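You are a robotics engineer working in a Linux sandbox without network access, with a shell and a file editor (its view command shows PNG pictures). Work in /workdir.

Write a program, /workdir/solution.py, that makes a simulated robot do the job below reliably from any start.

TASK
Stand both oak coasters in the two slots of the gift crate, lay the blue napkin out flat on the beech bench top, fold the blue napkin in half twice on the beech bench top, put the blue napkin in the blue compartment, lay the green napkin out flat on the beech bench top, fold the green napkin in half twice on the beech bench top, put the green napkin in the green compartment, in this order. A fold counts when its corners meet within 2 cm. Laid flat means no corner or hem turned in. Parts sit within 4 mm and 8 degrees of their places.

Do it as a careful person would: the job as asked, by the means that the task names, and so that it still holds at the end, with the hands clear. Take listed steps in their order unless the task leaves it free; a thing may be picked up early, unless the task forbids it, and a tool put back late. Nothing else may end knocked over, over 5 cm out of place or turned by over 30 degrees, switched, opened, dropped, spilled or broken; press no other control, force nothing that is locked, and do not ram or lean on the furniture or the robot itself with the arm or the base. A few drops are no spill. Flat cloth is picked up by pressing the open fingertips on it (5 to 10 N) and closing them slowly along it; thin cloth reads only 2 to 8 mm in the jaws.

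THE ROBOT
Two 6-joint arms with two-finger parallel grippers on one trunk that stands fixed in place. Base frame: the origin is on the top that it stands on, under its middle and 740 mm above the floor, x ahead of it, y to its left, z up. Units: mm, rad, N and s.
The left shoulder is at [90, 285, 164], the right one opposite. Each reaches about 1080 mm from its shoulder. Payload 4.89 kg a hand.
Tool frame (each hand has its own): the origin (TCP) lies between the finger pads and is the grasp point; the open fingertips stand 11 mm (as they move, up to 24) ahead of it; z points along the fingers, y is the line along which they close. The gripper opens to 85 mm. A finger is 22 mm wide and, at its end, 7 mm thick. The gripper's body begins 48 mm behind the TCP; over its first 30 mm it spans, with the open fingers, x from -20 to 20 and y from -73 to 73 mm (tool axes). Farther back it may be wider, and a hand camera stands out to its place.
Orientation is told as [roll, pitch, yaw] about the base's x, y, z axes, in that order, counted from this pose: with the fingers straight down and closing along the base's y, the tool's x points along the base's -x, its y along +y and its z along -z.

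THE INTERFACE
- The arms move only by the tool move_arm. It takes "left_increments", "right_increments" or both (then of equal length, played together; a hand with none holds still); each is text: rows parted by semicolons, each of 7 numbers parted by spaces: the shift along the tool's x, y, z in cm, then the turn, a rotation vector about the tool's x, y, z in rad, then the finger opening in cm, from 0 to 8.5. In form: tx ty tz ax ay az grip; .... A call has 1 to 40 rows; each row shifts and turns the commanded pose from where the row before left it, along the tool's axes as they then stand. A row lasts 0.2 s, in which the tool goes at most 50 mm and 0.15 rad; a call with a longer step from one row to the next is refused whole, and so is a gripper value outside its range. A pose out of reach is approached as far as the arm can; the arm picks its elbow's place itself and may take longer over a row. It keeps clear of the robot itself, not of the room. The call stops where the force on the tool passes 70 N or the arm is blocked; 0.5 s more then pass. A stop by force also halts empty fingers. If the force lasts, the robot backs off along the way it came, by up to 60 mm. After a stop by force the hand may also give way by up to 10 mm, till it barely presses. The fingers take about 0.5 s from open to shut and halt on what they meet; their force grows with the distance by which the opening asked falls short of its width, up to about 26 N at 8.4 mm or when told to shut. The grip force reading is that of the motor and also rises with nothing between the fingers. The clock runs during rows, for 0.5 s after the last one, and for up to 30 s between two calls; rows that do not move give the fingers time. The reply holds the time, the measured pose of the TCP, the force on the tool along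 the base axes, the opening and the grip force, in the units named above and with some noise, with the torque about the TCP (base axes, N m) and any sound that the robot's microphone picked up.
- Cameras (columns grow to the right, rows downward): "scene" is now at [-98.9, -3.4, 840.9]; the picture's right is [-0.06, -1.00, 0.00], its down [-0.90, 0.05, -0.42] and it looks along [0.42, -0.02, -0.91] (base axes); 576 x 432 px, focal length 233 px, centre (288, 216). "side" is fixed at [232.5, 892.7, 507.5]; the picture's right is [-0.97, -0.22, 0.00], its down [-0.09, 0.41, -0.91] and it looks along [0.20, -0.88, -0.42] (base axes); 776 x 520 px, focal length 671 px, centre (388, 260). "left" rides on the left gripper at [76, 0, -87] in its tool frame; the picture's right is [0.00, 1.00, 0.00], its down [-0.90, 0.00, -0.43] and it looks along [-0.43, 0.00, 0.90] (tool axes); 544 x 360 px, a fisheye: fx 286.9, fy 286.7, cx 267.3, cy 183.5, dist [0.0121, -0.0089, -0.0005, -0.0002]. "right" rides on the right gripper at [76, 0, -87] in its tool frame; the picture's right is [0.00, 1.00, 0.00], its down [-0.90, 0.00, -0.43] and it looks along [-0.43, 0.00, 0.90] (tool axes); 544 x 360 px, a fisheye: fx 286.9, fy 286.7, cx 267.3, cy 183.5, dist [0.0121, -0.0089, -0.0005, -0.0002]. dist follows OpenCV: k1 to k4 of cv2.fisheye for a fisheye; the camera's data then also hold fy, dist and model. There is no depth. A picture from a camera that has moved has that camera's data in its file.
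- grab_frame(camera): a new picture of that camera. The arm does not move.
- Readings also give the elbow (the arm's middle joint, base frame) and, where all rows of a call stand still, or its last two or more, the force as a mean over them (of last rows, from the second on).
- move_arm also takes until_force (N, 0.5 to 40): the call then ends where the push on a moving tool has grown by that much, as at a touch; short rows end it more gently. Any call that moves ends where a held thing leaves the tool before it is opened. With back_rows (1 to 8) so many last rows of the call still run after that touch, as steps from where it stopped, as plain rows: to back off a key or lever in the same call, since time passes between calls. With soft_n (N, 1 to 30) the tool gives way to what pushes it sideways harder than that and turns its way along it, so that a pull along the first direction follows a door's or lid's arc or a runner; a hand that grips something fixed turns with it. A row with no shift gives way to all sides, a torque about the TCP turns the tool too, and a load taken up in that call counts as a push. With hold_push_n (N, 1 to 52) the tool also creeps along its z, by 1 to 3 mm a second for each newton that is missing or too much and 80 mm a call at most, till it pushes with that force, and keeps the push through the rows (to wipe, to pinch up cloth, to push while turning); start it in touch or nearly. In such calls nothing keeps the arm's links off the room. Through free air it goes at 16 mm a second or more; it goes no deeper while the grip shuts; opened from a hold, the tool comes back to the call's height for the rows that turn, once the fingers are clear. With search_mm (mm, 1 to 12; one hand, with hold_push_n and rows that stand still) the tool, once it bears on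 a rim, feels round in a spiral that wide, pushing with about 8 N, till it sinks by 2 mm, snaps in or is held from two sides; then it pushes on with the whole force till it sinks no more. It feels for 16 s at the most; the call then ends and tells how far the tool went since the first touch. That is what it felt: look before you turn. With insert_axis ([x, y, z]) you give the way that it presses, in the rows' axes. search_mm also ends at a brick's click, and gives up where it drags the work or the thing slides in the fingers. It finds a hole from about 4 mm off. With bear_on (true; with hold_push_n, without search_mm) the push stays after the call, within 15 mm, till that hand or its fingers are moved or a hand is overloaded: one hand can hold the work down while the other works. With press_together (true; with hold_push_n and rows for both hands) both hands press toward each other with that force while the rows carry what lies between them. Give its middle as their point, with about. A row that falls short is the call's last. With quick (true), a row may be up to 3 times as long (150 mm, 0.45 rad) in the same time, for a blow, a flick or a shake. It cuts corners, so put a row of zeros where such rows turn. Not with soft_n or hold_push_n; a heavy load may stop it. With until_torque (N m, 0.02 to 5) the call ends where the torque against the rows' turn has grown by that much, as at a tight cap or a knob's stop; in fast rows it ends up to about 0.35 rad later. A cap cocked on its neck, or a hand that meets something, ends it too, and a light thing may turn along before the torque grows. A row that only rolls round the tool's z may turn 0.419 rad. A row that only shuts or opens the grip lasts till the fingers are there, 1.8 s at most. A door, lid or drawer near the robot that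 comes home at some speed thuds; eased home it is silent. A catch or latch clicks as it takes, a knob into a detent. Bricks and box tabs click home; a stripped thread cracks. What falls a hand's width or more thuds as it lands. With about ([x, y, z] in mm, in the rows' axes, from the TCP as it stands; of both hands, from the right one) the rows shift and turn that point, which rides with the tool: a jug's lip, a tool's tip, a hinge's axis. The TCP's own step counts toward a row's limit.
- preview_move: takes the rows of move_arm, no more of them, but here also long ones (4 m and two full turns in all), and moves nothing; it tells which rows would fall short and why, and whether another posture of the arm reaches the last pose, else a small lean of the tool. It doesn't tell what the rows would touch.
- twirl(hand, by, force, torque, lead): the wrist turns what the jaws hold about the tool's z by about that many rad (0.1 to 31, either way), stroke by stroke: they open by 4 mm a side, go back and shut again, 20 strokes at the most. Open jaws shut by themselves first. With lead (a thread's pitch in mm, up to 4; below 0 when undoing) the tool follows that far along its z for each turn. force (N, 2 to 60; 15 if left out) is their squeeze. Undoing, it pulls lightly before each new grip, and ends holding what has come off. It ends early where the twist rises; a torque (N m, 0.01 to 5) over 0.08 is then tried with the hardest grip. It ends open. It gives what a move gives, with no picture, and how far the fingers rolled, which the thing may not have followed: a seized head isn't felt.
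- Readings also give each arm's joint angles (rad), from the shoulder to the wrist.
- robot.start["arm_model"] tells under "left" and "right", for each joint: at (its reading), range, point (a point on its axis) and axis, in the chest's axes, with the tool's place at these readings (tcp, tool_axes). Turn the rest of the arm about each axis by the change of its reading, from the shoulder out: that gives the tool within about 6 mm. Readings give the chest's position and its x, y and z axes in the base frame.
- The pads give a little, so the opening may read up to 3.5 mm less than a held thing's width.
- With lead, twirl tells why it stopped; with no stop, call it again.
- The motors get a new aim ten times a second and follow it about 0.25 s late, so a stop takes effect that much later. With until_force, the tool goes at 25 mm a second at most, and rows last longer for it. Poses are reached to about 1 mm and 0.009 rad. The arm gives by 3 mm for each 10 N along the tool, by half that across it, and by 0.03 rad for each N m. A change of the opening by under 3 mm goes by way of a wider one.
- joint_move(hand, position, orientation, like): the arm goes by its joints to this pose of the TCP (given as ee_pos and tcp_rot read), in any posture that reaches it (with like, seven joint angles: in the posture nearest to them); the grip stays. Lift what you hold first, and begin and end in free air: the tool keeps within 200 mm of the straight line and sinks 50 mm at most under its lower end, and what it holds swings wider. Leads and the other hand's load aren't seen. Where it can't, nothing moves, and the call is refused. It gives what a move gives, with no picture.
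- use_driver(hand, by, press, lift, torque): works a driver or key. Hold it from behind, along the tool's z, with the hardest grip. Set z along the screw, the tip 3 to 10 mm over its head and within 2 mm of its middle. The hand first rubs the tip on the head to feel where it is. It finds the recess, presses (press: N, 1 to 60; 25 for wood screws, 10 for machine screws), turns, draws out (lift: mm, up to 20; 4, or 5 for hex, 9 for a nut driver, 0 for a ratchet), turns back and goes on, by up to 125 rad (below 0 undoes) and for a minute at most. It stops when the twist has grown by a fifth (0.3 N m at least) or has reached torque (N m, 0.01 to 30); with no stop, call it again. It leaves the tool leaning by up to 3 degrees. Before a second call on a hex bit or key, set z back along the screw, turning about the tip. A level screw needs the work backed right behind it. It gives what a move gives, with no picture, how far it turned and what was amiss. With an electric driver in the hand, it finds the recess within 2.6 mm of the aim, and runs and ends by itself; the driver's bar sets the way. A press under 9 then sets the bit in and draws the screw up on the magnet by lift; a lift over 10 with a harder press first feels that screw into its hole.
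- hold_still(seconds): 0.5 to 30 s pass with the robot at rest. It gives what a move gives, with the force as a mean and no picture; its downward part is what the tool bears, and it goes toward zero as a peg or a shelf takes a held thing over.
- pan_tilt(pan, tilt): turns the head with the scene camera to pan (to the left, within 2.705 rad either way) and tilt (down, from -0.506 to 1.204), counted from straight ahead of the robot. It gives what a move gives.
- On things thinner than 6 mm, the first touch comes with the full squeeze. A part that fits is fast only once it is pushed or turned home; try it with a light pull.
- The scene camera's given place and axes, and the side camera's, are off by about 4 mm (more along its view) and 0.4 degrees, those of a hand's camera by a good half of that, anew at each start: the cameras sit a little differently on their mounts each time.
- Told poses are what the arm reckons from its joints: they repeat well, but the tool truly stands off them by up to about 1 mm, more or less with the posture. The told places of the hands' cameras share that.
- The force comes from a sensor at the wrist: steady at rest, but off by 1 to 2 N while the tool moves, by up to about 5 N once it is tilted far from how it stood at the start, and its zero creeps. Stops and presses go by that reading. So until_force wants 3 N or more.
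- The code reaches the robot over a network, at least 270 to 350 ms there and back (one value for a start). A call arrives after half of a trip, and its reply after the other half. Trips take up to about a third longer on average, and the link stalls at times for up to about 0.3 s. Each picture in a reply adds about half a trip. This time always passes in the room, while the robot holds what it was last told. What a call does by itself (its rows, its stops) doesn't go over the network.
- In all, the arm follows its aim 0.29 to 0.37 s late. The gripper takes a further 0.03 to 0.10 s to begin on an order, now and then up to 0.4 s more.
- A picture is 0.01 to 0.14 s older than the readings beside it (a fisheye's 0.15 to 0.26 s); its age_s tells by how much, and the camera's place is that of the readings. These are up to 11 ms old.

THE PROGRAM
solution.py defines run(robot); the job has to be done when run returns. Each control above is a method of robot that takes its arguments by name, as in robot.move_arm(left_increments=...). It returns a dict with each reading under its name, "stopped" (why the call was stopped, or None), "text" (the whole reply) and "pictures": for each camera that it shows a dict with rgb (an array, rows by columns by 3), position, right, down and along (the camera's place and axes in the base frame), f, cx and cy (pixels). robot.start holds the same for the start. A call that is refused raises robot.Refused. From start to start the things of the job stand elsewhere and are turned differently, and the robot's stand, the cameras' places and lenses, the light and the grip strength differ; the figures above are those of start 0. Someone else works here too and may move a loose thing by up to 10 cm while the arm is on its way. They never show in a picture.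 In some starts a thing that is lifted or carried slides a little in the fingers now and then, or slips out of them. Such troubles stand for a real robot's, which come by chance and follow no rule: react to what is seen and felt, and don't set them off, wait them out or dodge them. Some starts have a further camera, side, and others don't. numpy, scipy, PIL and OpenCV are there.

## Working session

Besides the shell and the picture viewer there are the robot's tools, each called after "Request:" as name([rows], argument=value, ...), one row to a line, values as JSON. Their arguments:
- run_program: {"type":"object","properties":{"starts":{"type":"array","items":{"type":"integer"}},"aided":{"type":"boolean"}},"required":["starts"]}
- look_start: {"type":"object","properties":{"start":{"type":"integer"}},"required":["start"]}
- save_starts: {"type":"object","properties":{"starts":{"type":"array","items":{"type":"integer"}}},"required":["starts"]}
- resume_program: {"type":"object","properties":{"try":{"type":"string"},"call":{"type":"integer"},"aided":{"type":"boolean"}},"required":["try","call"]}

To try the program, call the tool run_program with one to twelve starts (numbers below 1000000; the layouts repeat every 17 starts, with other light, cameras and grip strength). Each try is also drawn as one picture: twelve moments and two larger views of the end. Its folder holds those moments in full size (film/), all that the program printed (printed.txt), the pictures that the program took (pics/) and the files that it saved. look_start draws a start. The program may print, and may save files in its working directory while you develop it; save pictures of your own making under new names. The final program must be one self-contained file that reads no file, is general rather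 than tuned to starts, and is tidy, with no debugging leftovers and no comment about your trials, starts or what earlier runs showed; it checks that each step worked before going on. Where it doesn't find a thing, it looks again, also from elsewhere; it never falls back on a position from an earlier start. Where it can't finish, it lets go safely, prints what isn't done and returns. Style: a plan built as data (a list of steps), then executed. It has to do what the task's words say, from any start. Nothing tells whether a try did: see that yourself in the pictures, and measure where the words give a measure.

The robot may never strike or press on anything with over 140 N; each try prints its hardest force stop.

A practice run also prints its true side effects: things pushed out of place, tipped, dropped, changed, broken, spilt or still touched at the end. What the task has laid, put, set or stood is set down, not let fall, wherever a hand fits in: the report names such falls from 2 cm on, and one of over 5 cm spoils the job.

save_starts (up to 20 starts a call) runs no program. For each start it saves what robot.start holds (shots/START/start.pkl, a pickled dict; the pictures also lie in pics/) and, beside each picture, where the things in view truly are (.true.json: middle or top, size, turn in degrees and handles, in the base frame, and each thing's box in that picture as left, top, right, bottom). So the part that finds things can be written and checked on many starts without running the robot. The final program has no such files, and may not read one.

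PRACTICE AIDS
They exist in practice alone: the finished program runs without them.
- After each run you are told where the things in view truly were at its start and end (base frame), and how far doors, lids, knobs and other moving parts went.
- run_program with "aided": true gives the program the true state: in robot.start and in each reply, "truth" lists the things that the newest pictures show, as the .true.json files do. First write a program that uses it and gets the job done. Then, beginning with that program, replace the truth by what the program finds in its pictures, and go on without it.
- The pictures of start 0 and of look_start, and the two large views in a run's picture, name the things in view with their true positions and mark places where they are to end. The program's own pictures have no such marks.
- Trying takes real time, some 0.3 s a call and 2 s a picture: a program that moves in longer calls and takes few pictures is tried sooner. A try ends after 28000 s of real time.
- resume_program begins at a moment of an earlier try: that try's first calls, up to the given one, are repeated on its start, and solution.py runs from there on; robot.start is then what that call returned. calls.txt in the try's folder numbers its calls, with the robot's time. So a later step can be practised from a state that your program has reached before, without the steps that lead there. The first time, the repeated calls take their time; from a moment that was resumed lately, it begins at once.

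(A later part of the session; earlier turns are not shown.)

Request:
run_program(starts=[34,35,36,37,39,41,44,45,49], aided=true)

```text
start 34: the program ran to its end; ended at 1172 s after 430 calls; force stops 0; side effects: none; picture: runs/017_start34/film.png
truly, at the start (base frame, mm): oak coaster middle [540.0, 388.0, 53.0], turned -8.0 degrees; oak coaster middle [549.0, 443.0, 53.0], turned -8.0 degrees; blue napkin middle [455.0, -279.0, 21.0], its own corners [[453.0, -302.0, 1.0], [528.0, -297.0, 2.0], [520.0, -264.0, 9.0], [360.0, -245.0, 1.0]], 23% lying open; beech bench top top [325.0, -25.0, 0.0], turned -90.0 degrees; blue compartment top [475.0, -133.0, 6.0], turned 0.0 degrees; green napkin middle [506.0, 270.0, 20.0], its own corners [[511.0, 256.0, 1.0], [577.0, 296.0, 19.0], [560.0, 266.0, 42.0], [428.0, 246.0, 6.0]], 19% lying open; green compartment top [475.0, 83.0, 6.0], turned 0.0 degrees; light switch rocker middle [736.0, 300.0, 403.0], turned to 7.0 degrees (shut -7.0, open 7.0); plywood gift crate middle [475.0, -25.0, 18.0], turned 0.0 degrees; coaster holder middle [545.0, 416.0, 12.0], turned -8.0 degrees; yellow t-shirt middle [271.0, 400.0, 33.0], its own corners (two of the hem, then the upper outer ends) [[306.0, 487.0, 2.0], [179.0, 386.0, 2.0], [253.0, 363.0, 1.0], [357.0, 439.0, 1.0]], the middle of its top edge [317.0, 329.0, 10.0], 21% lying open; folded teal t-shirt middle [522.0, -516.0, 30.0], turned -90.0 degrees
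truly, at the end (base frame, mm): oak coaster middle [475.0, -37.0, 51.0], turned 0.0 degrees; oak coaster middle [474.0, -13.0, 51.0], turned 0.0 degrees; blue napkin middle [157.0, 14.0, 5.0], its own corners [[295.0, 70.0, 15.0], [88.0, 171.0, 1.0], [133.0, -39.0, 1.0], [201.0, -153.0, 1.0]], 75% lying open; beech bench top top [325.0, -25.0, 0.0], turned -90.0 degrees; blue compartment top [475.0, -133.0, 6.0], turned 0.0 degrees; green napkin middle [506.0, 270.0, 20.0], its own corners [[511.0, 256.0, 1.0], [577.0, 296.0, 19.0], [560.0, 266.0, 42.0], [428.0, 246.0, 6.0]], 19% lying open; green compartment top [475.0, 83.0, 6.0], turned 0.0 degrees; yellow t-shirt middle [271.0, 400.0, 33.0], its own corners (two of the hem, then the upper outer ends) [[306.0, 487.0, 2.0], [179.0, 386.0, 2.0], [253.0, 363.0, 1.0], [357.0, 439.0, 1.0]], the middle of its top edge [317.0, 329.0, 10.0], 21% lying open; red t-shirt middle [270.0, -451.0, 34.0], its own corners (two of the hem, then the upper outer ends) [[357.0, -486.0, 2.0], [258.0, -359.0, 2.0], [233.0, -434.0, 1.0], [309.0, -537.0, 1.0]], the middle of its top edge [200.0, -497.0, 10.0], 21% lying open; coaster holder middle [545.0, 416.0, 12.0], turned -8.0 degrees; folded teal t-shirt middle [522.0, -516.0, 30.0], turned -90.0 degrees; folded teal t-shirt middle [525.0, -514.0, 10.0], turned -91.0 degrees; light switch rocker middle [736.0, 300.0, 403.0], turned to 7.0 degrees (shut -7.0, open 7.0); plywood gift crate middle [475.0, -25.0, 18.0], turned 0.0 degrees
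truly, parts that move: light switch rocker turns from -7 (shut) to 7 (open) degrees: 7 at the start, 7 to 7 on the way, 7 at the end; door lever turns from 0 (shut) to 40 (open) degrees: -0 at the start, -0 to -0 on the way, -0 at the end
Not done: lay the blue napkin out flat; fold the blue napkin in half; fold the blue napkin in half again; put the blue napkin in its compartment; lay the green napkin out flat; fold the green napkin in half; fold the green napkin in half again; put the green napkin in its compartment

start 35: the program ran to its end; ended at 1154 s after 422 calls; force stops 0; side effects: none; picture: runs/017_start35/film.png
truly, at the start (base frame, mm): oak coaster middle [513.0, 430.0, 53.0], turned -33.0 degrees; oak coaster middle [543.0, 476.0, 53.0], turned -33.0 degrees; blue napkin middle [455.0, -279.0, 21.0], its own corners [[453.0, -302.0, 1.0], [528.0, -297.0, 2.0], [520.0, -264.0, 9.0], [360.0, -245.0, 1.0]], 23% lying open; beech bench top top [325.0, -25.0, 0.0], turned -90.0 degrees; blue compartment top [475.0, -133.0, 6.0], turned 0.0 degrees; green napkin middle [490.0, 257.0, 15.0], its own corners [[489.0, 247.0, 1.0], [571.0, 254.0, 7.0], [597.0, 279.0, 1.0], [371.0, 316.0, 2.0]], 35% lying open; green compartment top [475.0, 83.0, 6.0], turned 0.0 degrees; light switch rocker middle [736.0, 300.0, 403.0], turned to 7.0 degrees (shut -7.0, open 7.0); coaster holder middle [528.0, 453.0, 12.0], turned -33.0 degrees; yellow t-shirt middle [271.0, 400.0, 33.0], its own corners (two of the hem, then the upper outer ends) [[306.0, 487.0, 2.0], [179.0, 386.0, 2.0], [253.0, 363.0, 1.0], [357.0, 439.0, 1.0]], the middle of its top edge [317.0, 329.0, 10.0], 21% lying open; plywood gift crate middle [475.0, -25.0, 18.0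], turned 0.0 degrees
truly, at the end (base frame, mm): oak coaster middle [474.0, -12.0, 51.0], turned 0.0 degrees; oak coaster middle [475.0, -37.0, 51.0], turned 0.0 degrees; blue napkin middle [163.0, -7.0, 5.0], its own corners [[202.0, 154.0, 2.0], [199.0, 57.0, 4.0], [130.0, -171.0, 1.0], [243.0, -72.0, 6.0]], 57% lying open; beech bench top top [325.0, -25.0, 0.0], turned -90.0 degrees; blue compartment top [475.0, -133.0, 6.0], turned 0.0 degrees; green napkin middle [490.0, 257.0, 15.0], its own corners [[489.0, 247.0, 1.0], [571.0, 254.0, 7.0], [597.0, 279.0, 1.0], [371.0, 316.0, 2.0]], 35% lying open; green compartment top [475.0, 83.0, 6.0], turned 0.0 degrees; yellow t-shirt middle [271.0, 400.0, 33.0], its own corners (two of the hem, then the upper outer ends) [[306.0, 487.0, 2.0], [179.0, 386.0, 2.0], [253.0, 363.0, 1.0], [357.0, 439.0, 1.0]], the middle of its top edge [317.0, 329.0, 10.0], 21% lying open; red t-shirt middle [270.0, -451.0, 34.0], its own corners (two of the hem, then the upper outer ends) [[357.0, -486.0, 2.0], [258.0, -359.0, 2.0], [233.0, -434.0, 1.0], [309.0, -537.0, 1.0]], the middle of its top edge [200.0, -497.0, 10.0], 21% lying open; coaster holder middle [528.0, 453.0, 12.0], turned -34.0 degrees; folded teal t-shirt middle [522.0, -516.0, 30.0], turned -90.0 degrees; folded teal t-shirt middle [525.0, -514.0, 10.0], turned -91.0 degrees; plywood gift crate middle [475.0, -25.0, 18.0], turned 0.0 degrees; light switch rocker middle [736.0, 300.0, 403.0], turned to 7.0 degrees (shut -7.0, open 7.0)
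truly, parts that move: light switch rocker turns from -7 (shut) to 7 (open) degrees: 7 at the start, 7 to 7 on the way, 7 at the end; door lever turns from 0 (shut) to 40 (open) degrees: -0 at the start, -0 to -0 on the way, -0 at the end
Not done: lay the blue napkin out flat; fold the blue napkin in half; fold the blue napkin in half again; put the blue napkin in its compartment; lay the green napkin out flat; fold the green napkin in half; fold the green napkin in half again; put the green napkin in its compartment

start 36: the program ran to its end; ended at 1110 s after 372 calls; force stops 0; side effects: none; picture: runs/017_start36/film.png
truly, at the start (base frame, mm): oak coaster middle [637.0, 383.0, 53.0], turned 27.0 degrees; oak coaster middle [612.0, 433.0, 53.0], turned 27.0 degrees; blue napkin middle [455.0, -279.0, 21.0], its own corners [[453.0, -302.0, 1.0], [528.0, -297.0, 2.0], [520.0, -264.0, 9.0], [360.0, -245.0, 1.0]], 23% lying open; beech bench top top [325.0, -25.0, 0.0], turned -90.0 degrees; blue compartment top [475.0, -133.0, 6.0], turned 0.0 degrees; green napkin middle [486.0, 285.0, 21.0], its own corners [[488.0, 272.0, 1.0], [562.0, 284.0, 2.0], [543.0, 269.0, 22.0], [405.0, 280.0, 2.0]], 19% lying open; green compartment top [475.0, 83.0, 6.0], turned 0.0 degrees; light switch rocker middle [736.0, 300.0, 403.0], turned to 7.0 degrees (shut -7.0, open 7.0); coaster holder middle [625.0, 408.0, 12.0], turned 27.0 degrees; plywood gift crate middle [475.0, -25.0, 18.0], turned 0.0 degrees; door lever middle [772.0, 711.0, 281.0], turned to -0.0 degrees (shut 0.0, open 40.0); yellow t-shirt middle [271.0, 400.0, 33.0], its own corners (two of the hem, then the upper outer ends) [[306.0, 487.0, 2.0], [179.0, 386.0, 2.0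], [253.0, 363.0, 1.0], [357.0, 439.0, 1.0]], the middle of its top edge [317.0, 329.0, 10.0], 21% lying open; folded teal t-shirt middle [522.0, -516.0, 30.0], turned -90.0 degrees
truly, at the end (base frame, mm): oak coaster middle [475.0, -12.0, 51.0], turned 0.0 degrees; oak coaster middle [475.0, -37.0, 51.0], turned 0.0 degrees; blue napkin middle [235.0, -95.0, 5.0], its own corners [[181.0, 43.0, 1.0], [125.0, -167.0, 1.0], [357.0, -159.0, 1.0], [343.0, -120.0, 9.0]], 58% lying open; beech bench top top [325.0, -25.0, 0.0], turned -90.0 degrees; blue compartment top [475.0, -133.0, 6.0], turned 0.0 degrees; green napkin middle [486.0, 285.0, 21.0], its own corners [[488.0, 272.0, 1.0], [562.0, 284.0, 2.0], [543.0, 269.0, 22.0], [405.0, 280.0, 2.0]], 19% lying open; green compartment top [475.0, 83.0, 6.0], turned 0.0 degrees; yellow t-shirt middle [271.0, 400.0, 33.0], its own corners (two of the hem, then the upper outer ends) [[306.0, 487.0, 2.0], [179.0, 386.0, 2.0], [253.0, 363.0, 1.0], [357.0, 439.0, 1.0]], the middle of its top edge [317.0, 329.0, 10.0], 21% lying open; red t-shirt middle [270.0, -451.0, 34.0], its own corners (two of the hem, then the upper outer ends) [[357.0, -486.0, 2.0], [258.0, -359.0, 2.0], [233.0, -434.0, 1.0], [309.0, -537.0, 1.0]], the middle of its top edge [200.0, -497.0, 10.0], 21% lying open; folded teal t-shirt middle [522.0, -516.0, 30.0], turned -90.0 degrees; folded teal t-shirt middle [525.0, -514.0, 10.0], turned -91.0 degrees; plywood gift crate middle [475.0, -25.0, 18.0], turned 0.0 degrees; light switch rocker middle [736.0, 300.0, 403.0], turned to 7.0 degrees (shut -7.0, open 7.0); coaster holder middle [625.0, 408.0, 12.0], turned 27.0 degrees
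truly, parts that move: light switch rocker turns from -7 (shut) to 7 (open) degrees: 7 at the start, 7 to 7 on the way, 7 at the end; door lever turns from 0 (shut) to 40 (open) degrees: -0 at the start, -0 to -0 on the way, -0 at the end
Not done: lay the blue napkin out flat; fold the blue napkin in half; fold the blue napkin in half again; put the blue napkin in its compartment; lay the green napkin out flat; fold the green napkin in half; fold the green napkin in half again; put the green napkin in its compartment

start 37: the program ran to its end; ended at 1116 s after 400 calls; force stops 0; side effects: none; picture: runs/017_start37/film.png
truly, at the start (base frame, mm): oak coaster middle [473.0, 341.0, 53.0], turned -27.0 degrees; oak coaster middle [498.0, 391.0, 53.0], turned -27.0 degrees; blue napkin middle [455.0, -378.0, 21.0], its own corners [[453.0, -402.0, 1.0], [529.0, -397.0, 2.0], [520.0, -364.0, 9.0], [360.0, -345.0, 1.0]], 23% lying open; beech bench top top [325.0, -125.0, 0.0], turned -90.0 degrees; blue compartment top [475.0, -233.0, 6.0], turned 0.0 degrees; green napkin middle [488.0, 168.0, 20.0], its own corners [[496.0, 161.0, 1.0], [556.0, 159.0, 10.0], [562.0, 140.0, 1.0], [394.0, 210.0, 12.0]], 21% lying open; green compartment top [475.0, -17.0, 6.0], turned 0.0 degrees; light switch rocker middle [735.0, 200.0, 403.0], turned to 7.0 degrees (shut -7.0, open 7.0); plywood gift crate middle [475.0, -125.0, 18.0], turned 0.0 degrees; folded teal t-shirt middle [522.0, -616.0, 30.0], turned -89.0 degrees; folded teal t-shirt middle [525.0, -614.0, 10.0], turned -91.0 degrees; coaster holder middle [485.0, 366.0, 12.0], turned -27.0 degrees; yellow t-shirt middle [270.0, 300.0, 33.0], its own corners (two of the hem, then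 the upper outer ends) [[306.0, 387.0, 2.0], [179.0, 286.0, 2.0], [253.0, 263.0, 1.0], [357.0, 339.0, 1.0]], the middle of its top edge [317.0, 230.0, 10.0], 21% lying open
truly, at the end (base frame, mm): oak coaster middle [474.0, -112.0, 51.0], turned 0.0 degrees; oak coaster middle [473.0, -137.0, 51.0], turned 0.0 degrees; blue napkin middle [210.0, -31.0, 3.0], its own corners [[70.0, 75.0, 9.0], [324.0, 97.0, 1.0], [346.0, -140.0, 1.0], [108.0, -150.0, 1.0]], 90% lying open; beech bench top top [325.0, -125.0, 0.0], turned -90.0 degrees; blue compartment top [475.0, -233.0, 6.0], turned 0.0 degrees; green napkin middle [488.0, 168.0, 20.0], its own corners [[496.0, 161.0, 1.0], [556.0, 159.0, 10.0], [562.0, 140.0, 1.0], [394.0, 210.0, 12.0]], 21% lying open; green compartment top [475.0, -17.0, 6.0], turned 0.0 degrees; yellow t-shirt middle [270.0, 300.0, 33.0], its own corners (two of the hem, then the upper outer ends) [[306.0, 387.0, 2.0], [179.0, 286.0, 2.0], [253.0, 263.0, 1.0], [357.0, 339.0, 1.0]], the middle of its top edge [317.0, 230.0, 10.0], 21% lying open; coaster holder middle [485.0, 366.0, 12.0], turned -27.0 degrees; plywood gift crate middle [475.0, -125.0, 18.0], turned 0.0 degrees; red t-shirt middle [270.0, -551.0, 34.0], its own corners (two of the hem, then the upper outer ends) [[357.0, -586.0, 2.0], [258.0, -459.0, 2.0], [233.0, -534.0, 1.0], [309.0, -637.0, 1.0]], the middle of its top edge [200.0, -597.0, 10.0], 21% lying open; light switch rocker middle [735.0, 200.0, 403.0], turned to 7.0 degrees (shut -7.0, open 7.0)
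truly, parts that move: light switch rocker turns from -7 (shut) to 7 (open) degrees: 7 at the start, 7 to 7 on the way, 7 at the end; door lever turns from 0 (shut) to 40 (open) degrees: -0 at the start, -0 to -0 on the way, -0 at the end
Not done: lay the blue napkin out flat; fold the blue napkin in half; fold the blue napkin in half again; put the blue napkin in its compartment; lay the green napkin out flat; fold the green napkin in half; fold the green napkin in half again; put the green napkin in its compartment

start 39: the program ran to its end; ended at 1120 s after 457 calls; force stops 0; side effects: none; picture: runs/017_start39/film.png
truly, at the start (base frame, mm): oak coaster middle [466.0, 464.0, 53.0], turned -16.0 degrees; oak coaster middle [481.0, 518.0, 53.0], turned -16.0 degrees; blue napkin middle [455.0, -229.0, 21.0], its own corners [[453.0, -252.0, 1.0], [528.0, -247.0, 2.0], [520.0, -214.0, 9.0], [360.0, -195.0, 1.0]], 23% lying open; beech bench top top [325.0, 25.0, 0.0], turned -90.0 degrees; blue compartment top [475.0, -83.0, 6.0], turned 0.0 degrees; green napkin middle [491.0, 287.0, 16.0], its own corners [[479.0, 252.0, 1.0], [568.0, 334.0, 1.0], [537.0, 300.0, 23.0], [394.0, 321.0, 1.0]], 29% lying open; green compartment top [475.0, 133.0, 6.0], turned 0.0 degrees; door lever middle [772.0, 761.0, 281.0], turned to -0.0 degrees (shut 0.0, open 40.0); plywood gift crate middle [475.0, 25.0, 18.0], turned 0.0 degrees; door middle [772.0, 1050.0, 259.0], turned to 0.0 degrees (shut 0.0, open 100.0); coaster holder middle [473.0, 491.0, 12.0], turned -16.0 degrees; light switch rocker middle [736.0, 350.0, 403.0], turned to 7.0 degrees (shut -7.0, open 7.0)
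truly, at the end (base frame, mm): oak coaster middle [477.0, 36.0, 51.0], turned 0.0 degrees; oak coaster middle [477.0, 12.0, 51.0], turned 0.0 degrees; blue napkin middle [225.0, 38.0, 3.0], its own corners [[103.0, -80.0, 1.0], [98.0, 88.0, 1.0], [352.0, 96.0, 5.0], [331.0, -71.0, 15.0]], 78% lying open; beech bench top top [325.0, 25.0, 0.0], turned -90.0 degrees; blue compartment top [475.0, -84.0, 6.0], turned 0.0 degrees; green napkin middle [491.0, 286.0, 16.0], its own corners [[480.0, 251.0, 1.0], [568.0, 334.0, 1.0], [537.0, 300.0, 23.0], [394.0, 321.0, 1.0]], 29% lying open; green compartment top [475.0, 132.0, 6.0], turned 0.0 degrees; red t-shirt middle [270.0, -401.0, 34.0], its own corners (two of the hem, then the upper outer ends) [[357.0, -436.0, 2.0], [258.0, -309.0, 2.0], [233.0, -384.0, 1.0], [309.0, -487.0, 1.0]], the middle of its top edge [200.0, -447.0, 10.0], 21% lying open; yellow t-shirt middle [270.0, 451.0, 33.0], its own corners (two of the hem, then the upper outer ends) [[306.0, 537.0, 2.0], [179.0, 437.0, 2.0], [253.0, 413.0, 1.0], [357.0, 489.0, 1.0]], the middle of its top edge [317.0, 380.0, 12.0], 21% lying open; folded teal t-shirt middle [522.0, -466.0, 30.0], turned -90.0 degrees; coaster holder middle [473.0, 490.0, 12.0], turned -16.0 degrees; folded teal t-shirt middle [525.0, -464.0, 10.0], turned -91.0 degrees; plywood gift crate middle [475.0, 24.0, 18.0], turned 0.0 degrees; light switch rocker middle [736.0, 350.0, 403.0], turned to 7.0 degrees (shut -7.0, open 7.0)
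truly, parts that move: door lever turns from 0 (shut) to 40 (open) degrees: -0 at the start, -0 to -0 on the way, -0 at the end; door turns from 0 (shut) to 100 (open) degrees: 0 at the start, 0 to 0 on the way, 0 at the end; light switch rocker turns from -7 (shut) to 7 (open) degrees: 7 at the start, 7 to 7 on the way, 7 at the end
Not done: lay the blue napkin out flat; fold the blue napkin in half; fold the blue napkin in half again; put the blue napkin in its compartment; lay the green napkin out flat; fold the green napkin in half; fold the green napkin in half again; put the green napkin in its compartment

start 41: the program ran to its end; ended at 1128 s after 428 calls; force stops 0; side effects: none; picture: runs/017_start41/film.png
truly, at the start (base frame, mm): oak coaster middle [607.0, 344.0, 53.0], turned -2.0 degrees; oak coaster middle [609.0, 400.0, 53.0], turned -2.0 degrees; blue napkin middle [455.0, -279.0, 21.0], its own corners [[453.0, -302.0, 1.0], [528.0, -297.0, 2.0], [520.0, -264.0, 9.0], [360.0, -245.0, 1.0]], 23% lying open; beech bench top top [325.0, -25.0, 0.0], turned -90.0 degrees; blue compartment top [475.0, -133.0, 6.0], turned 0.0 degrees; green napkin middle [478.0, 249.0, 13.0], its own corners [[502.0, 227.0, 1.0], [565.0, 269.0, 11.0], [560.0, 286.0, 4.0], [340.0, 278.0, 1.0]], 39% lying open; green compartment top [475.0, 83.0, 6.0], turned 0.0 degrees; light switch rocker middle [736.0, 300.0, 403.0], turned to 7.0 degrees (shut -7.0, open 7.0); coaster holder middle [608.0, 372.0, 12.0], turned -2.0 degrees; plywood gift crate middle [475.0, -25.0, 18.0], turned 0.0 degrees; yellow t-shirt middle [271.0, 400.0, 33.0], its own corners (two of the hem, then the upper outer ends) [[306.0, 487.0, 2.0], [179.0,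 386.0, 2.0], [253.0, 363.0, 1.0], [357.0, 439.0, 1.0]], the middle of its top edge [317.0, 329.0, 10.0], 21% lying open
truly, at the end (base frame, mm): oak coaster middle [477.0, -13.0, 51.0], turned -1.0 degrees; oak coaster middle [474.0, -37.0, 51.0], turned 0.0 degrees; blue napkin middle [205.0, -85.0, 6.0], its own corners [[329.0, -174.0, 1.0], [114.0, -143.0, 16.0], [114.0, -136.0, 4.0], [263.0, 46.0, 1.0]], 58% lying open; beech bench top top [325.0, -25.0, 0.0], turned -90.0 degrees; blue compartment top [475.0, -133.0, 6.0], turned 0.0 degrees; green napkin middle [478.0, 249.0, 13.0], its own corners [[502.0, 227.0, 1.0], [565.0, 269.0, 11.0], [560.0, 286.0, 4.0], [340.0, 278.0, 1.0]], 39% lying open; green compartment top [475.0, 83.0, 6.0], turned 0.0 degrees; yellow t-shirt middle [271.0, 400.0, 33.0], its own corners (two of the hem, then the upper outer ends) [[306.0, 487.0, 2.0], [179.0, 386.0, 2.0], [253.0, 363.0, 1.0], [357.0, 439.0, 1.0]], the middle of its top edge [317.0, 329.0, 10.0], 21% lying open; red t-shirt middle [270.0, -451.0, 34.0], its own corners (two of the hem, then the upper outer ends) [[357.0, -486.0, 2.0], [258.0, -359.0, 2.0], [233.0, -434.0, 1.0], [309.0, -537.0, 1.0]], the middle of its top edge [200.0, -497.0, 10.0], 21% lying open; folded teal t-shirt middle [522.0, -516.0, 30.0], turned -90.0 degrees; coaster holder middle [608.0, 373.0, 12.0], turned -2.0 degrees; folded teal t-shirt middle [525.0, -514.0, 10.0], turned -91.0 degrees; plywood gift crate middle [475.0, -25.0, 18.0], turned 0.0 degrees; light switch rocker middle [736.0, 300.0, 403.0], turned to 7.0 degrees (shut -7.0, open 7.0)
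truly, parts that move: light switch rocker turns from -7 (shut) to 7 (open) degrees: 7 at the start, 7 to 7 on the way, 7 at the end; door lever turns from 0 (shut) to 40 (open) degrees: -0 at the start, -0 to -0 on the way, -0 at the end
Not done: lay the blue napkin out flat; fold the blue napkin in half; fold the blue napkin in half again; put the blue napkin in its compartment; lay the green napkin out flat; fold the green napkin in half; fold the green napkin in half again; put the green napkin in its compartment

start 44: the program ran to its end; ended at 1136 s after 382 calls; force stops 0; side effects: none; picture: runs/017_start44/film.png
truly, at the start (base frame, mm): oak coaster middle [592.0, 317.0, 53.0], turned -8.0 degrees; oak coaster middle [600.0, 372.0, 53.0], turned -8.0 degrees; blue napkin middle [455.0, -379.0, 21.0], its own corners [[453.0, -402.0, 1.0], [528.0, -397.0, 2.0], [520.0, -364.0, 9.0], [360.0, -345.0, 1.0]], 23% lying open; beech bench top top [325.0, -125.0, 0.0], turned -90.0 degrees; blue compartment top [475.0, -233.0, 6.0], turned 0.0 degrees; green napkin middle [494.0, 185.0, 22.0], its own corners [[496.0, 163.0, 4.0], [580.0, 159.0, 1.0], [552.0, 153.0, 52.0], [403.0, 256.0, 1.0]], 22% lying open; green compartment top [475.0, -17.0, 6.0], turned 0.0 degrees; light switch rocker middle [736.0, 200.0, 403.0], turned to 7.0 degrees (shut -7.0, open 7.0); coaster holder middle [596.0, 344.0, 12.0], turned -8.0 degrees; plywood gift crate middle [475.0, -125.0, 18.0], turned 0.0 degrees; yellow t-shirt middle [271.0, 300.0, 33.0], its own corners (two of the hem, then the upper outer ends) [[306.0, 387.0, 2.0], [179.0, 286.0, 2.0], [253.0, 263.0, 1.0], [357.0, 339.0, 1.0]], the middle of its top edge [317.0, 229.0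, 10.0], 21% lying open
truly, at the end (base frame, mm): oak coaster middle [475.0, -113.0, 51.0], turned 0.0 degrees; oak coaster middle [477.0, -137.0, 51.0], turned 0.0 degrees; blue napkin middle [235.0, -69.0, 5.0], its own corners [[115.0, 36.0, 1.0], [367.0, 13.0, 12.0], [359.0, -97.0, 3.0], [130.0, -96.0, 1.0]], 61% lying open; beech bench top top [325.0, -125.0, 0.0], turned -90.0 degrees; blue compartment top [475.0, -234.0, 6.0], turned 0.0 degrees; green napkin middle [494.0, 185.0, 22.0], its own corners [[496.0, 163.0, 4.0], [580.0, 159.0, 1.0], [552.0, 153.0, 52.0], [403.0, 256.0, 1.0]], 22% lying open; green compartment top [475.0, -17.0, 6.0], turned 0.0 degrees; yellow t-shirt middle [271.0, 300.0, 33.0], its own corners (two of the hem, then the upper outer ends) [[306.0, 387.0, 2.0], [179.0, 286.0, 2.0], [253.0, 263.0, 1.0], [357.0, 339.0, 1.0]], the middle of its top edge [317.0, 229.0, 10.0], 21% lying open; plywood gift crate middle [475.0, -125.0, 18.0], turned 0.0 degrees; red t-shirt middle [270.0, -551.0, 34.0], its own corners (two of the hem, then the upper outer ends) [[357.0, -586.0, 2.0], [258.0, -459.0, 2.0], [233.0, -534.0, 1.0], [309.0, -637.0, 1.0]], the middle of its top edge [200.0, -597.0, 10.0], 21% lying open; coaster holder middle [596.0, 344.0, 12.0], turned -8.0 degrees; light switch rocker middle [736.0, 200.0, 403.0], turned to 7.0 degrees (shut -7.0, open 7.0)
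truly, parts that move: light switch rocker turns from -7 (shut) to 7 (open) degrees: 7 at the start, 7 to 7 on the way, 7 at the end; door lever turns from 0 (shut) to 40 (open) degrees: -0 at the start, -0 to -0 on the way, -0 at the end
Not done: lay the blue napkin out flat; fold the blue napkin in half; fold the blue napkin in half again; put the blue napkin in its compartment; lay the green napkin out flat; fold the green napkin in half; fold the green napkin in half again; put the green napkin in its compartment

start 45: the program ran to its end; ended at 1150 s after 413 calls; force stops 0; side effects: none; picture: runs/017_start45/film.png
truly, at the start (base frame, mm): oak coaster middle [536.0, 483.0, 53.0], turned -30.0 degrees; oak coaster middle [564.0, 531.0, 53.0], turned -30.0 degrees; blue napkin middle [455.0, -228.0, 21.0], its own corners [[453.0, -252.0, 1.0], [529.0, -247.0, 2.0], [520.0, -214.0, 9.0], [360.0, -195.0, 1.0]], 23% lying open; beech bench top top [325.0, 25.0, 0.0], turned -90.0 degrees; blue compartment top [475.0, -83.0, 6.0], turned 0.0 degrees; green napkin middle [494.0, 305.0, 18.0], its own corners [[484.0, 291.0, 1.0], [560.0, 275.0, 1.0], [576.0, 318.0, 4.0], [365.0, 326.0, 1.0]], 29% lying open; green compartment top [475.0, 133.0, 6.0], turned 0.0 degrees; coaster holder middle [550.0, 507.0, 12.0], turned -30.0 degrees; light switch rocker middle [735.0, 350.0, 403.0], turned to 7.0 degrees (shut -7.0, open 7.0); plywood gift crate middle [475.0, 25.0, 18.0], turned 0.0 degrees; yellow t-shirt middle [270.0, 450.0, 33.0], its own corners (two of the hem, then the upper outer ends) [[306.0, 537.0, 2.0], [178.0, 436.0, 2.0], [253.0, 413.0, 1.0], [357.0, 489.0, 1.0]], the middle of its top edge [317.0, 380.0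, 10.0], 21% lying open; door lever middle [772.0, 762.0, 281.0], turned to -0.0 degrees (shut 0.0, open 40.0); folded teal t-shirt middle [522.0, -466.0, 30.0], turned -89.0 degrees
truly, at the end (base frame, mm): oak coaster middle [476.0, 38.0, 51.0], turned 0.0 degrees; oak coaster middle [476.0, 13.0, 51.0], turned 0.0 degrees; blue napkin middle [220.0, 56.0, 3.0], its own corners [[89.0, -54.0, 5.0], [111.0, 188.0, 1.0], [353.0, 159.0, 1.0], [331.0, -61.0, 2.0]], 88% lying open; beech bench top top [325.0, 25.0, 0.0], turned -90.0 degrees; blue compartment top [475.0, -83.0, 6.0], turned 0.0 degrees; green napkin middle [494.0, 305.0, 18.0], its own corners [[484.0, 291.0, 1.0], [560.0, 275.0, 1.0], [576.0, 318.0, 4.0], [365.0, 326.0, 1.0]], 29% lying open; green compartment top [475.0, 133.0, 6.0], turned 0.0 degrees; red t-shirt middle [270.0, -401.0, 34.0], its own corners (two of the hem, then the upper outer ends) [[357.0, -436.0, 2.0], [258.0, -309.0, 2.0], [233.0, -384.0, 1.0], [309.0, -487.0, 1.0]], the middle of its top edge [200.0, -447.0, 10.0], 21% lying open; yellow t-shirt middle [270.0, 450.0, 33.0], its own corners (two of the hem, then the upper outer ends) [[306.0, 537.0, 2.0], [178.0, 436.0, 2.0], [253.0, 413.0, 1.0], [357.0, 489.0, 1.0]], the middle of its top edge [317.0, 380.0, 10.0], 21% lying open; folded teal t-shirt middle [522.0, -466.0, 30.0], turned -89.0 degrees; folded teal t-shirt middle [525.0, -464.0, 10.0], turned -91.0 degrees; plywood gift crate middle [475.0, 25.0, 18.0], turned 0.0 degrees; light switch rocker middle [735.0, 350.0, 403.0], turned to 7.0 degrees (shut -7.0, open 7.0); coaster holder middle [550.0, 507.0, 12.0], turned -30.0 degrees
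truly, parts that move: light switch rocker turns from -7 (shut) to 7 (open) degrees: 7 at the start, 7 to 7 on the way, 7 at the end; door lever turns from 0 (shut) to 40 (open) degrees: -0 at the start, -0 to -0 on the way, -0 at the end
Not done: lay the blue napkin out flat; fold the blue napkin in half; fold the blue napkin in half again; put the blue napkin in its compartment; lay the green napkin out flat; fold the green napkin in half; fold the green napkin in half again; put the green napkin in its compartment

start 49: the program ran to its end; ended at 1122 s after 436 calls; force stops 0; side effects: none; picture: runs/017_start49/film.png
truly, at the start (base frame, mm): oak coaster middle [435.0, 515.0, 53.0], turned 6.0 degrees; oak coaster middle [429.0, 571.0, 53.0], turned 6.0 degrees; blue napkin middle [455.0, -228.0, 21.0], its own corners [[453.0, -252.0, 1.0], [529.0, -247.0, 2.0], [520.0, -214.0, 9.0], [360.0, -195.0, 1.0]], 23% lying open; beech bench top top [325.0, 25.0, 0.0], turned -90.0 degrees; blue compartment top [475.0, -83.0, 6.0], turned 0.0 degrees; green napkin middle [485.0, 292.0, 19.0], its own corners [[486.0, 286.0, 1.0], [585.0, 288.0, 3.0], [528.0, 289.0, 51.0], [376.0, 304.0, 1.0]], 20% lying open; green compartment top [475.0, 133.0, 6.0], turned 0.0 degrees; light switch rocker middle [735.0, 350.0, 403.0], turned to 7.0 degrees (shut -7.0, open 7.0); coaster holder middle [432.0, 543.0, 12.0], turned 6.0 degrees; plywood gift crate middle [475.0, 25.0, 18.0], turned 0.0 degrees; yellow t-shirt middle [270.0, 450.0, 33.0], its own corners (two of the hem, then the upper outer ends) [[306.0, 537.0, 2.0], [178.0, 436.0, 2.0], [253.0, 413.0, 1.0], [357.0, 489.0, 1.0]], the middle of its top edge [317.0, 380.0, 10.0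], 21% lying open; folded teal t-shirt middle [522.0, -466.0, 30.0], turned -89.0 degrees; door lever middle [772.0, 762.0, 281.0], turned to -0.0 degrees (shut 0.0, open 40.0)
truly, at the end (base frame, mm): oak coaster middle [475.0, 38.0, 51.0], turned 0.0 degrees; oak coaster middle [474.0, 13.0, 51.0], turned 0.0 degrees; blue napkin middle [152.0, -16.0, 7.0], its own corners [[247.0, -101.0, 1.0], [143.0, 98.0, 5.0], [204.0, 86.0, 1.0], [179.0, -137.0, 1.0]], 44% lying open; beech bench top top [325.0, 25.0, 0.0], turned -90.0 degrees; blue compartment top [475.0, -83.0, 6.0], turned 0.0 degrees; green napkin middle [485.0, 292.0, 19.0], its own corners [[486.0, 286.0, 1.0], [585.0, 288.0, 3.0], [528.0, 289.0, 51.0], [376.0, 304.0, 1.0]], 20% lying open; green compartment top [475.0, 133.0, 6.0], turned 0.0 degrees; red t-shirt middle [270.0, -401.0, 34.0], its own corners (two of the hem, then the upper outer ends) [[357.0, -436.0, 2.0], [258.0, -309.0, 2.0], [233.0, -384.0, 1.0], [309.0, -487.0, 1.0]], the middle of its top edge [200.0, -447.0, 10.0], 21% lying open; yellow t-shirt middle [270.0, 450.0, 33.0], its own corners (two of the hem, then the upper outer ends) [[306.0, 537.0, 2.0], [178.0, 436.0, 2.0], [253.0, 413.0, 1.0], [357.0, 489.0, 1.0]], the middle of its top edge [317.0, 380.0, 10.0], 21% lying open; folded teal t-shirt middle [522.0, -466.0, 30.0], turned -89.0 degrees; folded teal t-shirt middle [525.0, -464.0, 10.0], turned -91.0 degrees; coaster holder middle [432.0, 542.0, 12.0], turned 7.0 degrees; plywood gift crate middle [475.0, 25.0, 18.0], turned 0.0 degrees; light switch rocker middle [735.0, 350.0, 403.0], turned to 7.0 degrees (shut -7.0, open 7.0)
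truly, parts that move: light switch rocker turns from -7 (shut) to 7 (open) degrees: 7 at the start, 7 to 7 on the way, 7 at the end; door lever turns from 0 (shut) to 40 (open) degrees: -0 at the start, -0 to -0 on the way, -0 at the end
Not done: lay the blue napkin out flat; fold the blue napkin in half; fold the blue napkin in half again; put the blue napkin in its compartment; lay the green napkin out flat; fold the green napkin in half; fold the green napkin in half again; put the green napkin in its compartment
```

```bash
cd /workdir; ls; ls runs | tail -20; wc -l src/*.py tools/*.py
```

```text
pics
runs
shots
solution.py
src
src_old
start0
tools
view
013_start0
014_start0
015_start0
016_start19
016_start23
016_start25
016_start27
016_start29
016_start30
016_start32
016_start33
017_start34
017_start35
017_start36
017_start37
017_start39
017_start41
017_start44
017_start45
017_start49
  117 src/bench.py
  114 src/coasters.py
   37 src/dev.py
    9 src/devrun.py
  168 src/geo.py
   38 src/kin.py
  178 src/motion.py
  447 src/napkin.py
   68 src/plan.py
  220 src/sight.py
    9 tools/brief.py
   15 tools/build.py
   24 tools/carvetest.py
   14 tools/crop.py
   64 tools/dry.py
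   26 tools/hemtest.py
   13 tools/mont.py
   34 tools/rigidtest.py
   30 tools/scans.py
   18 tools/scanview.py
   12 tools/summ.py
   21 tools/tops.py
 1676 total
```

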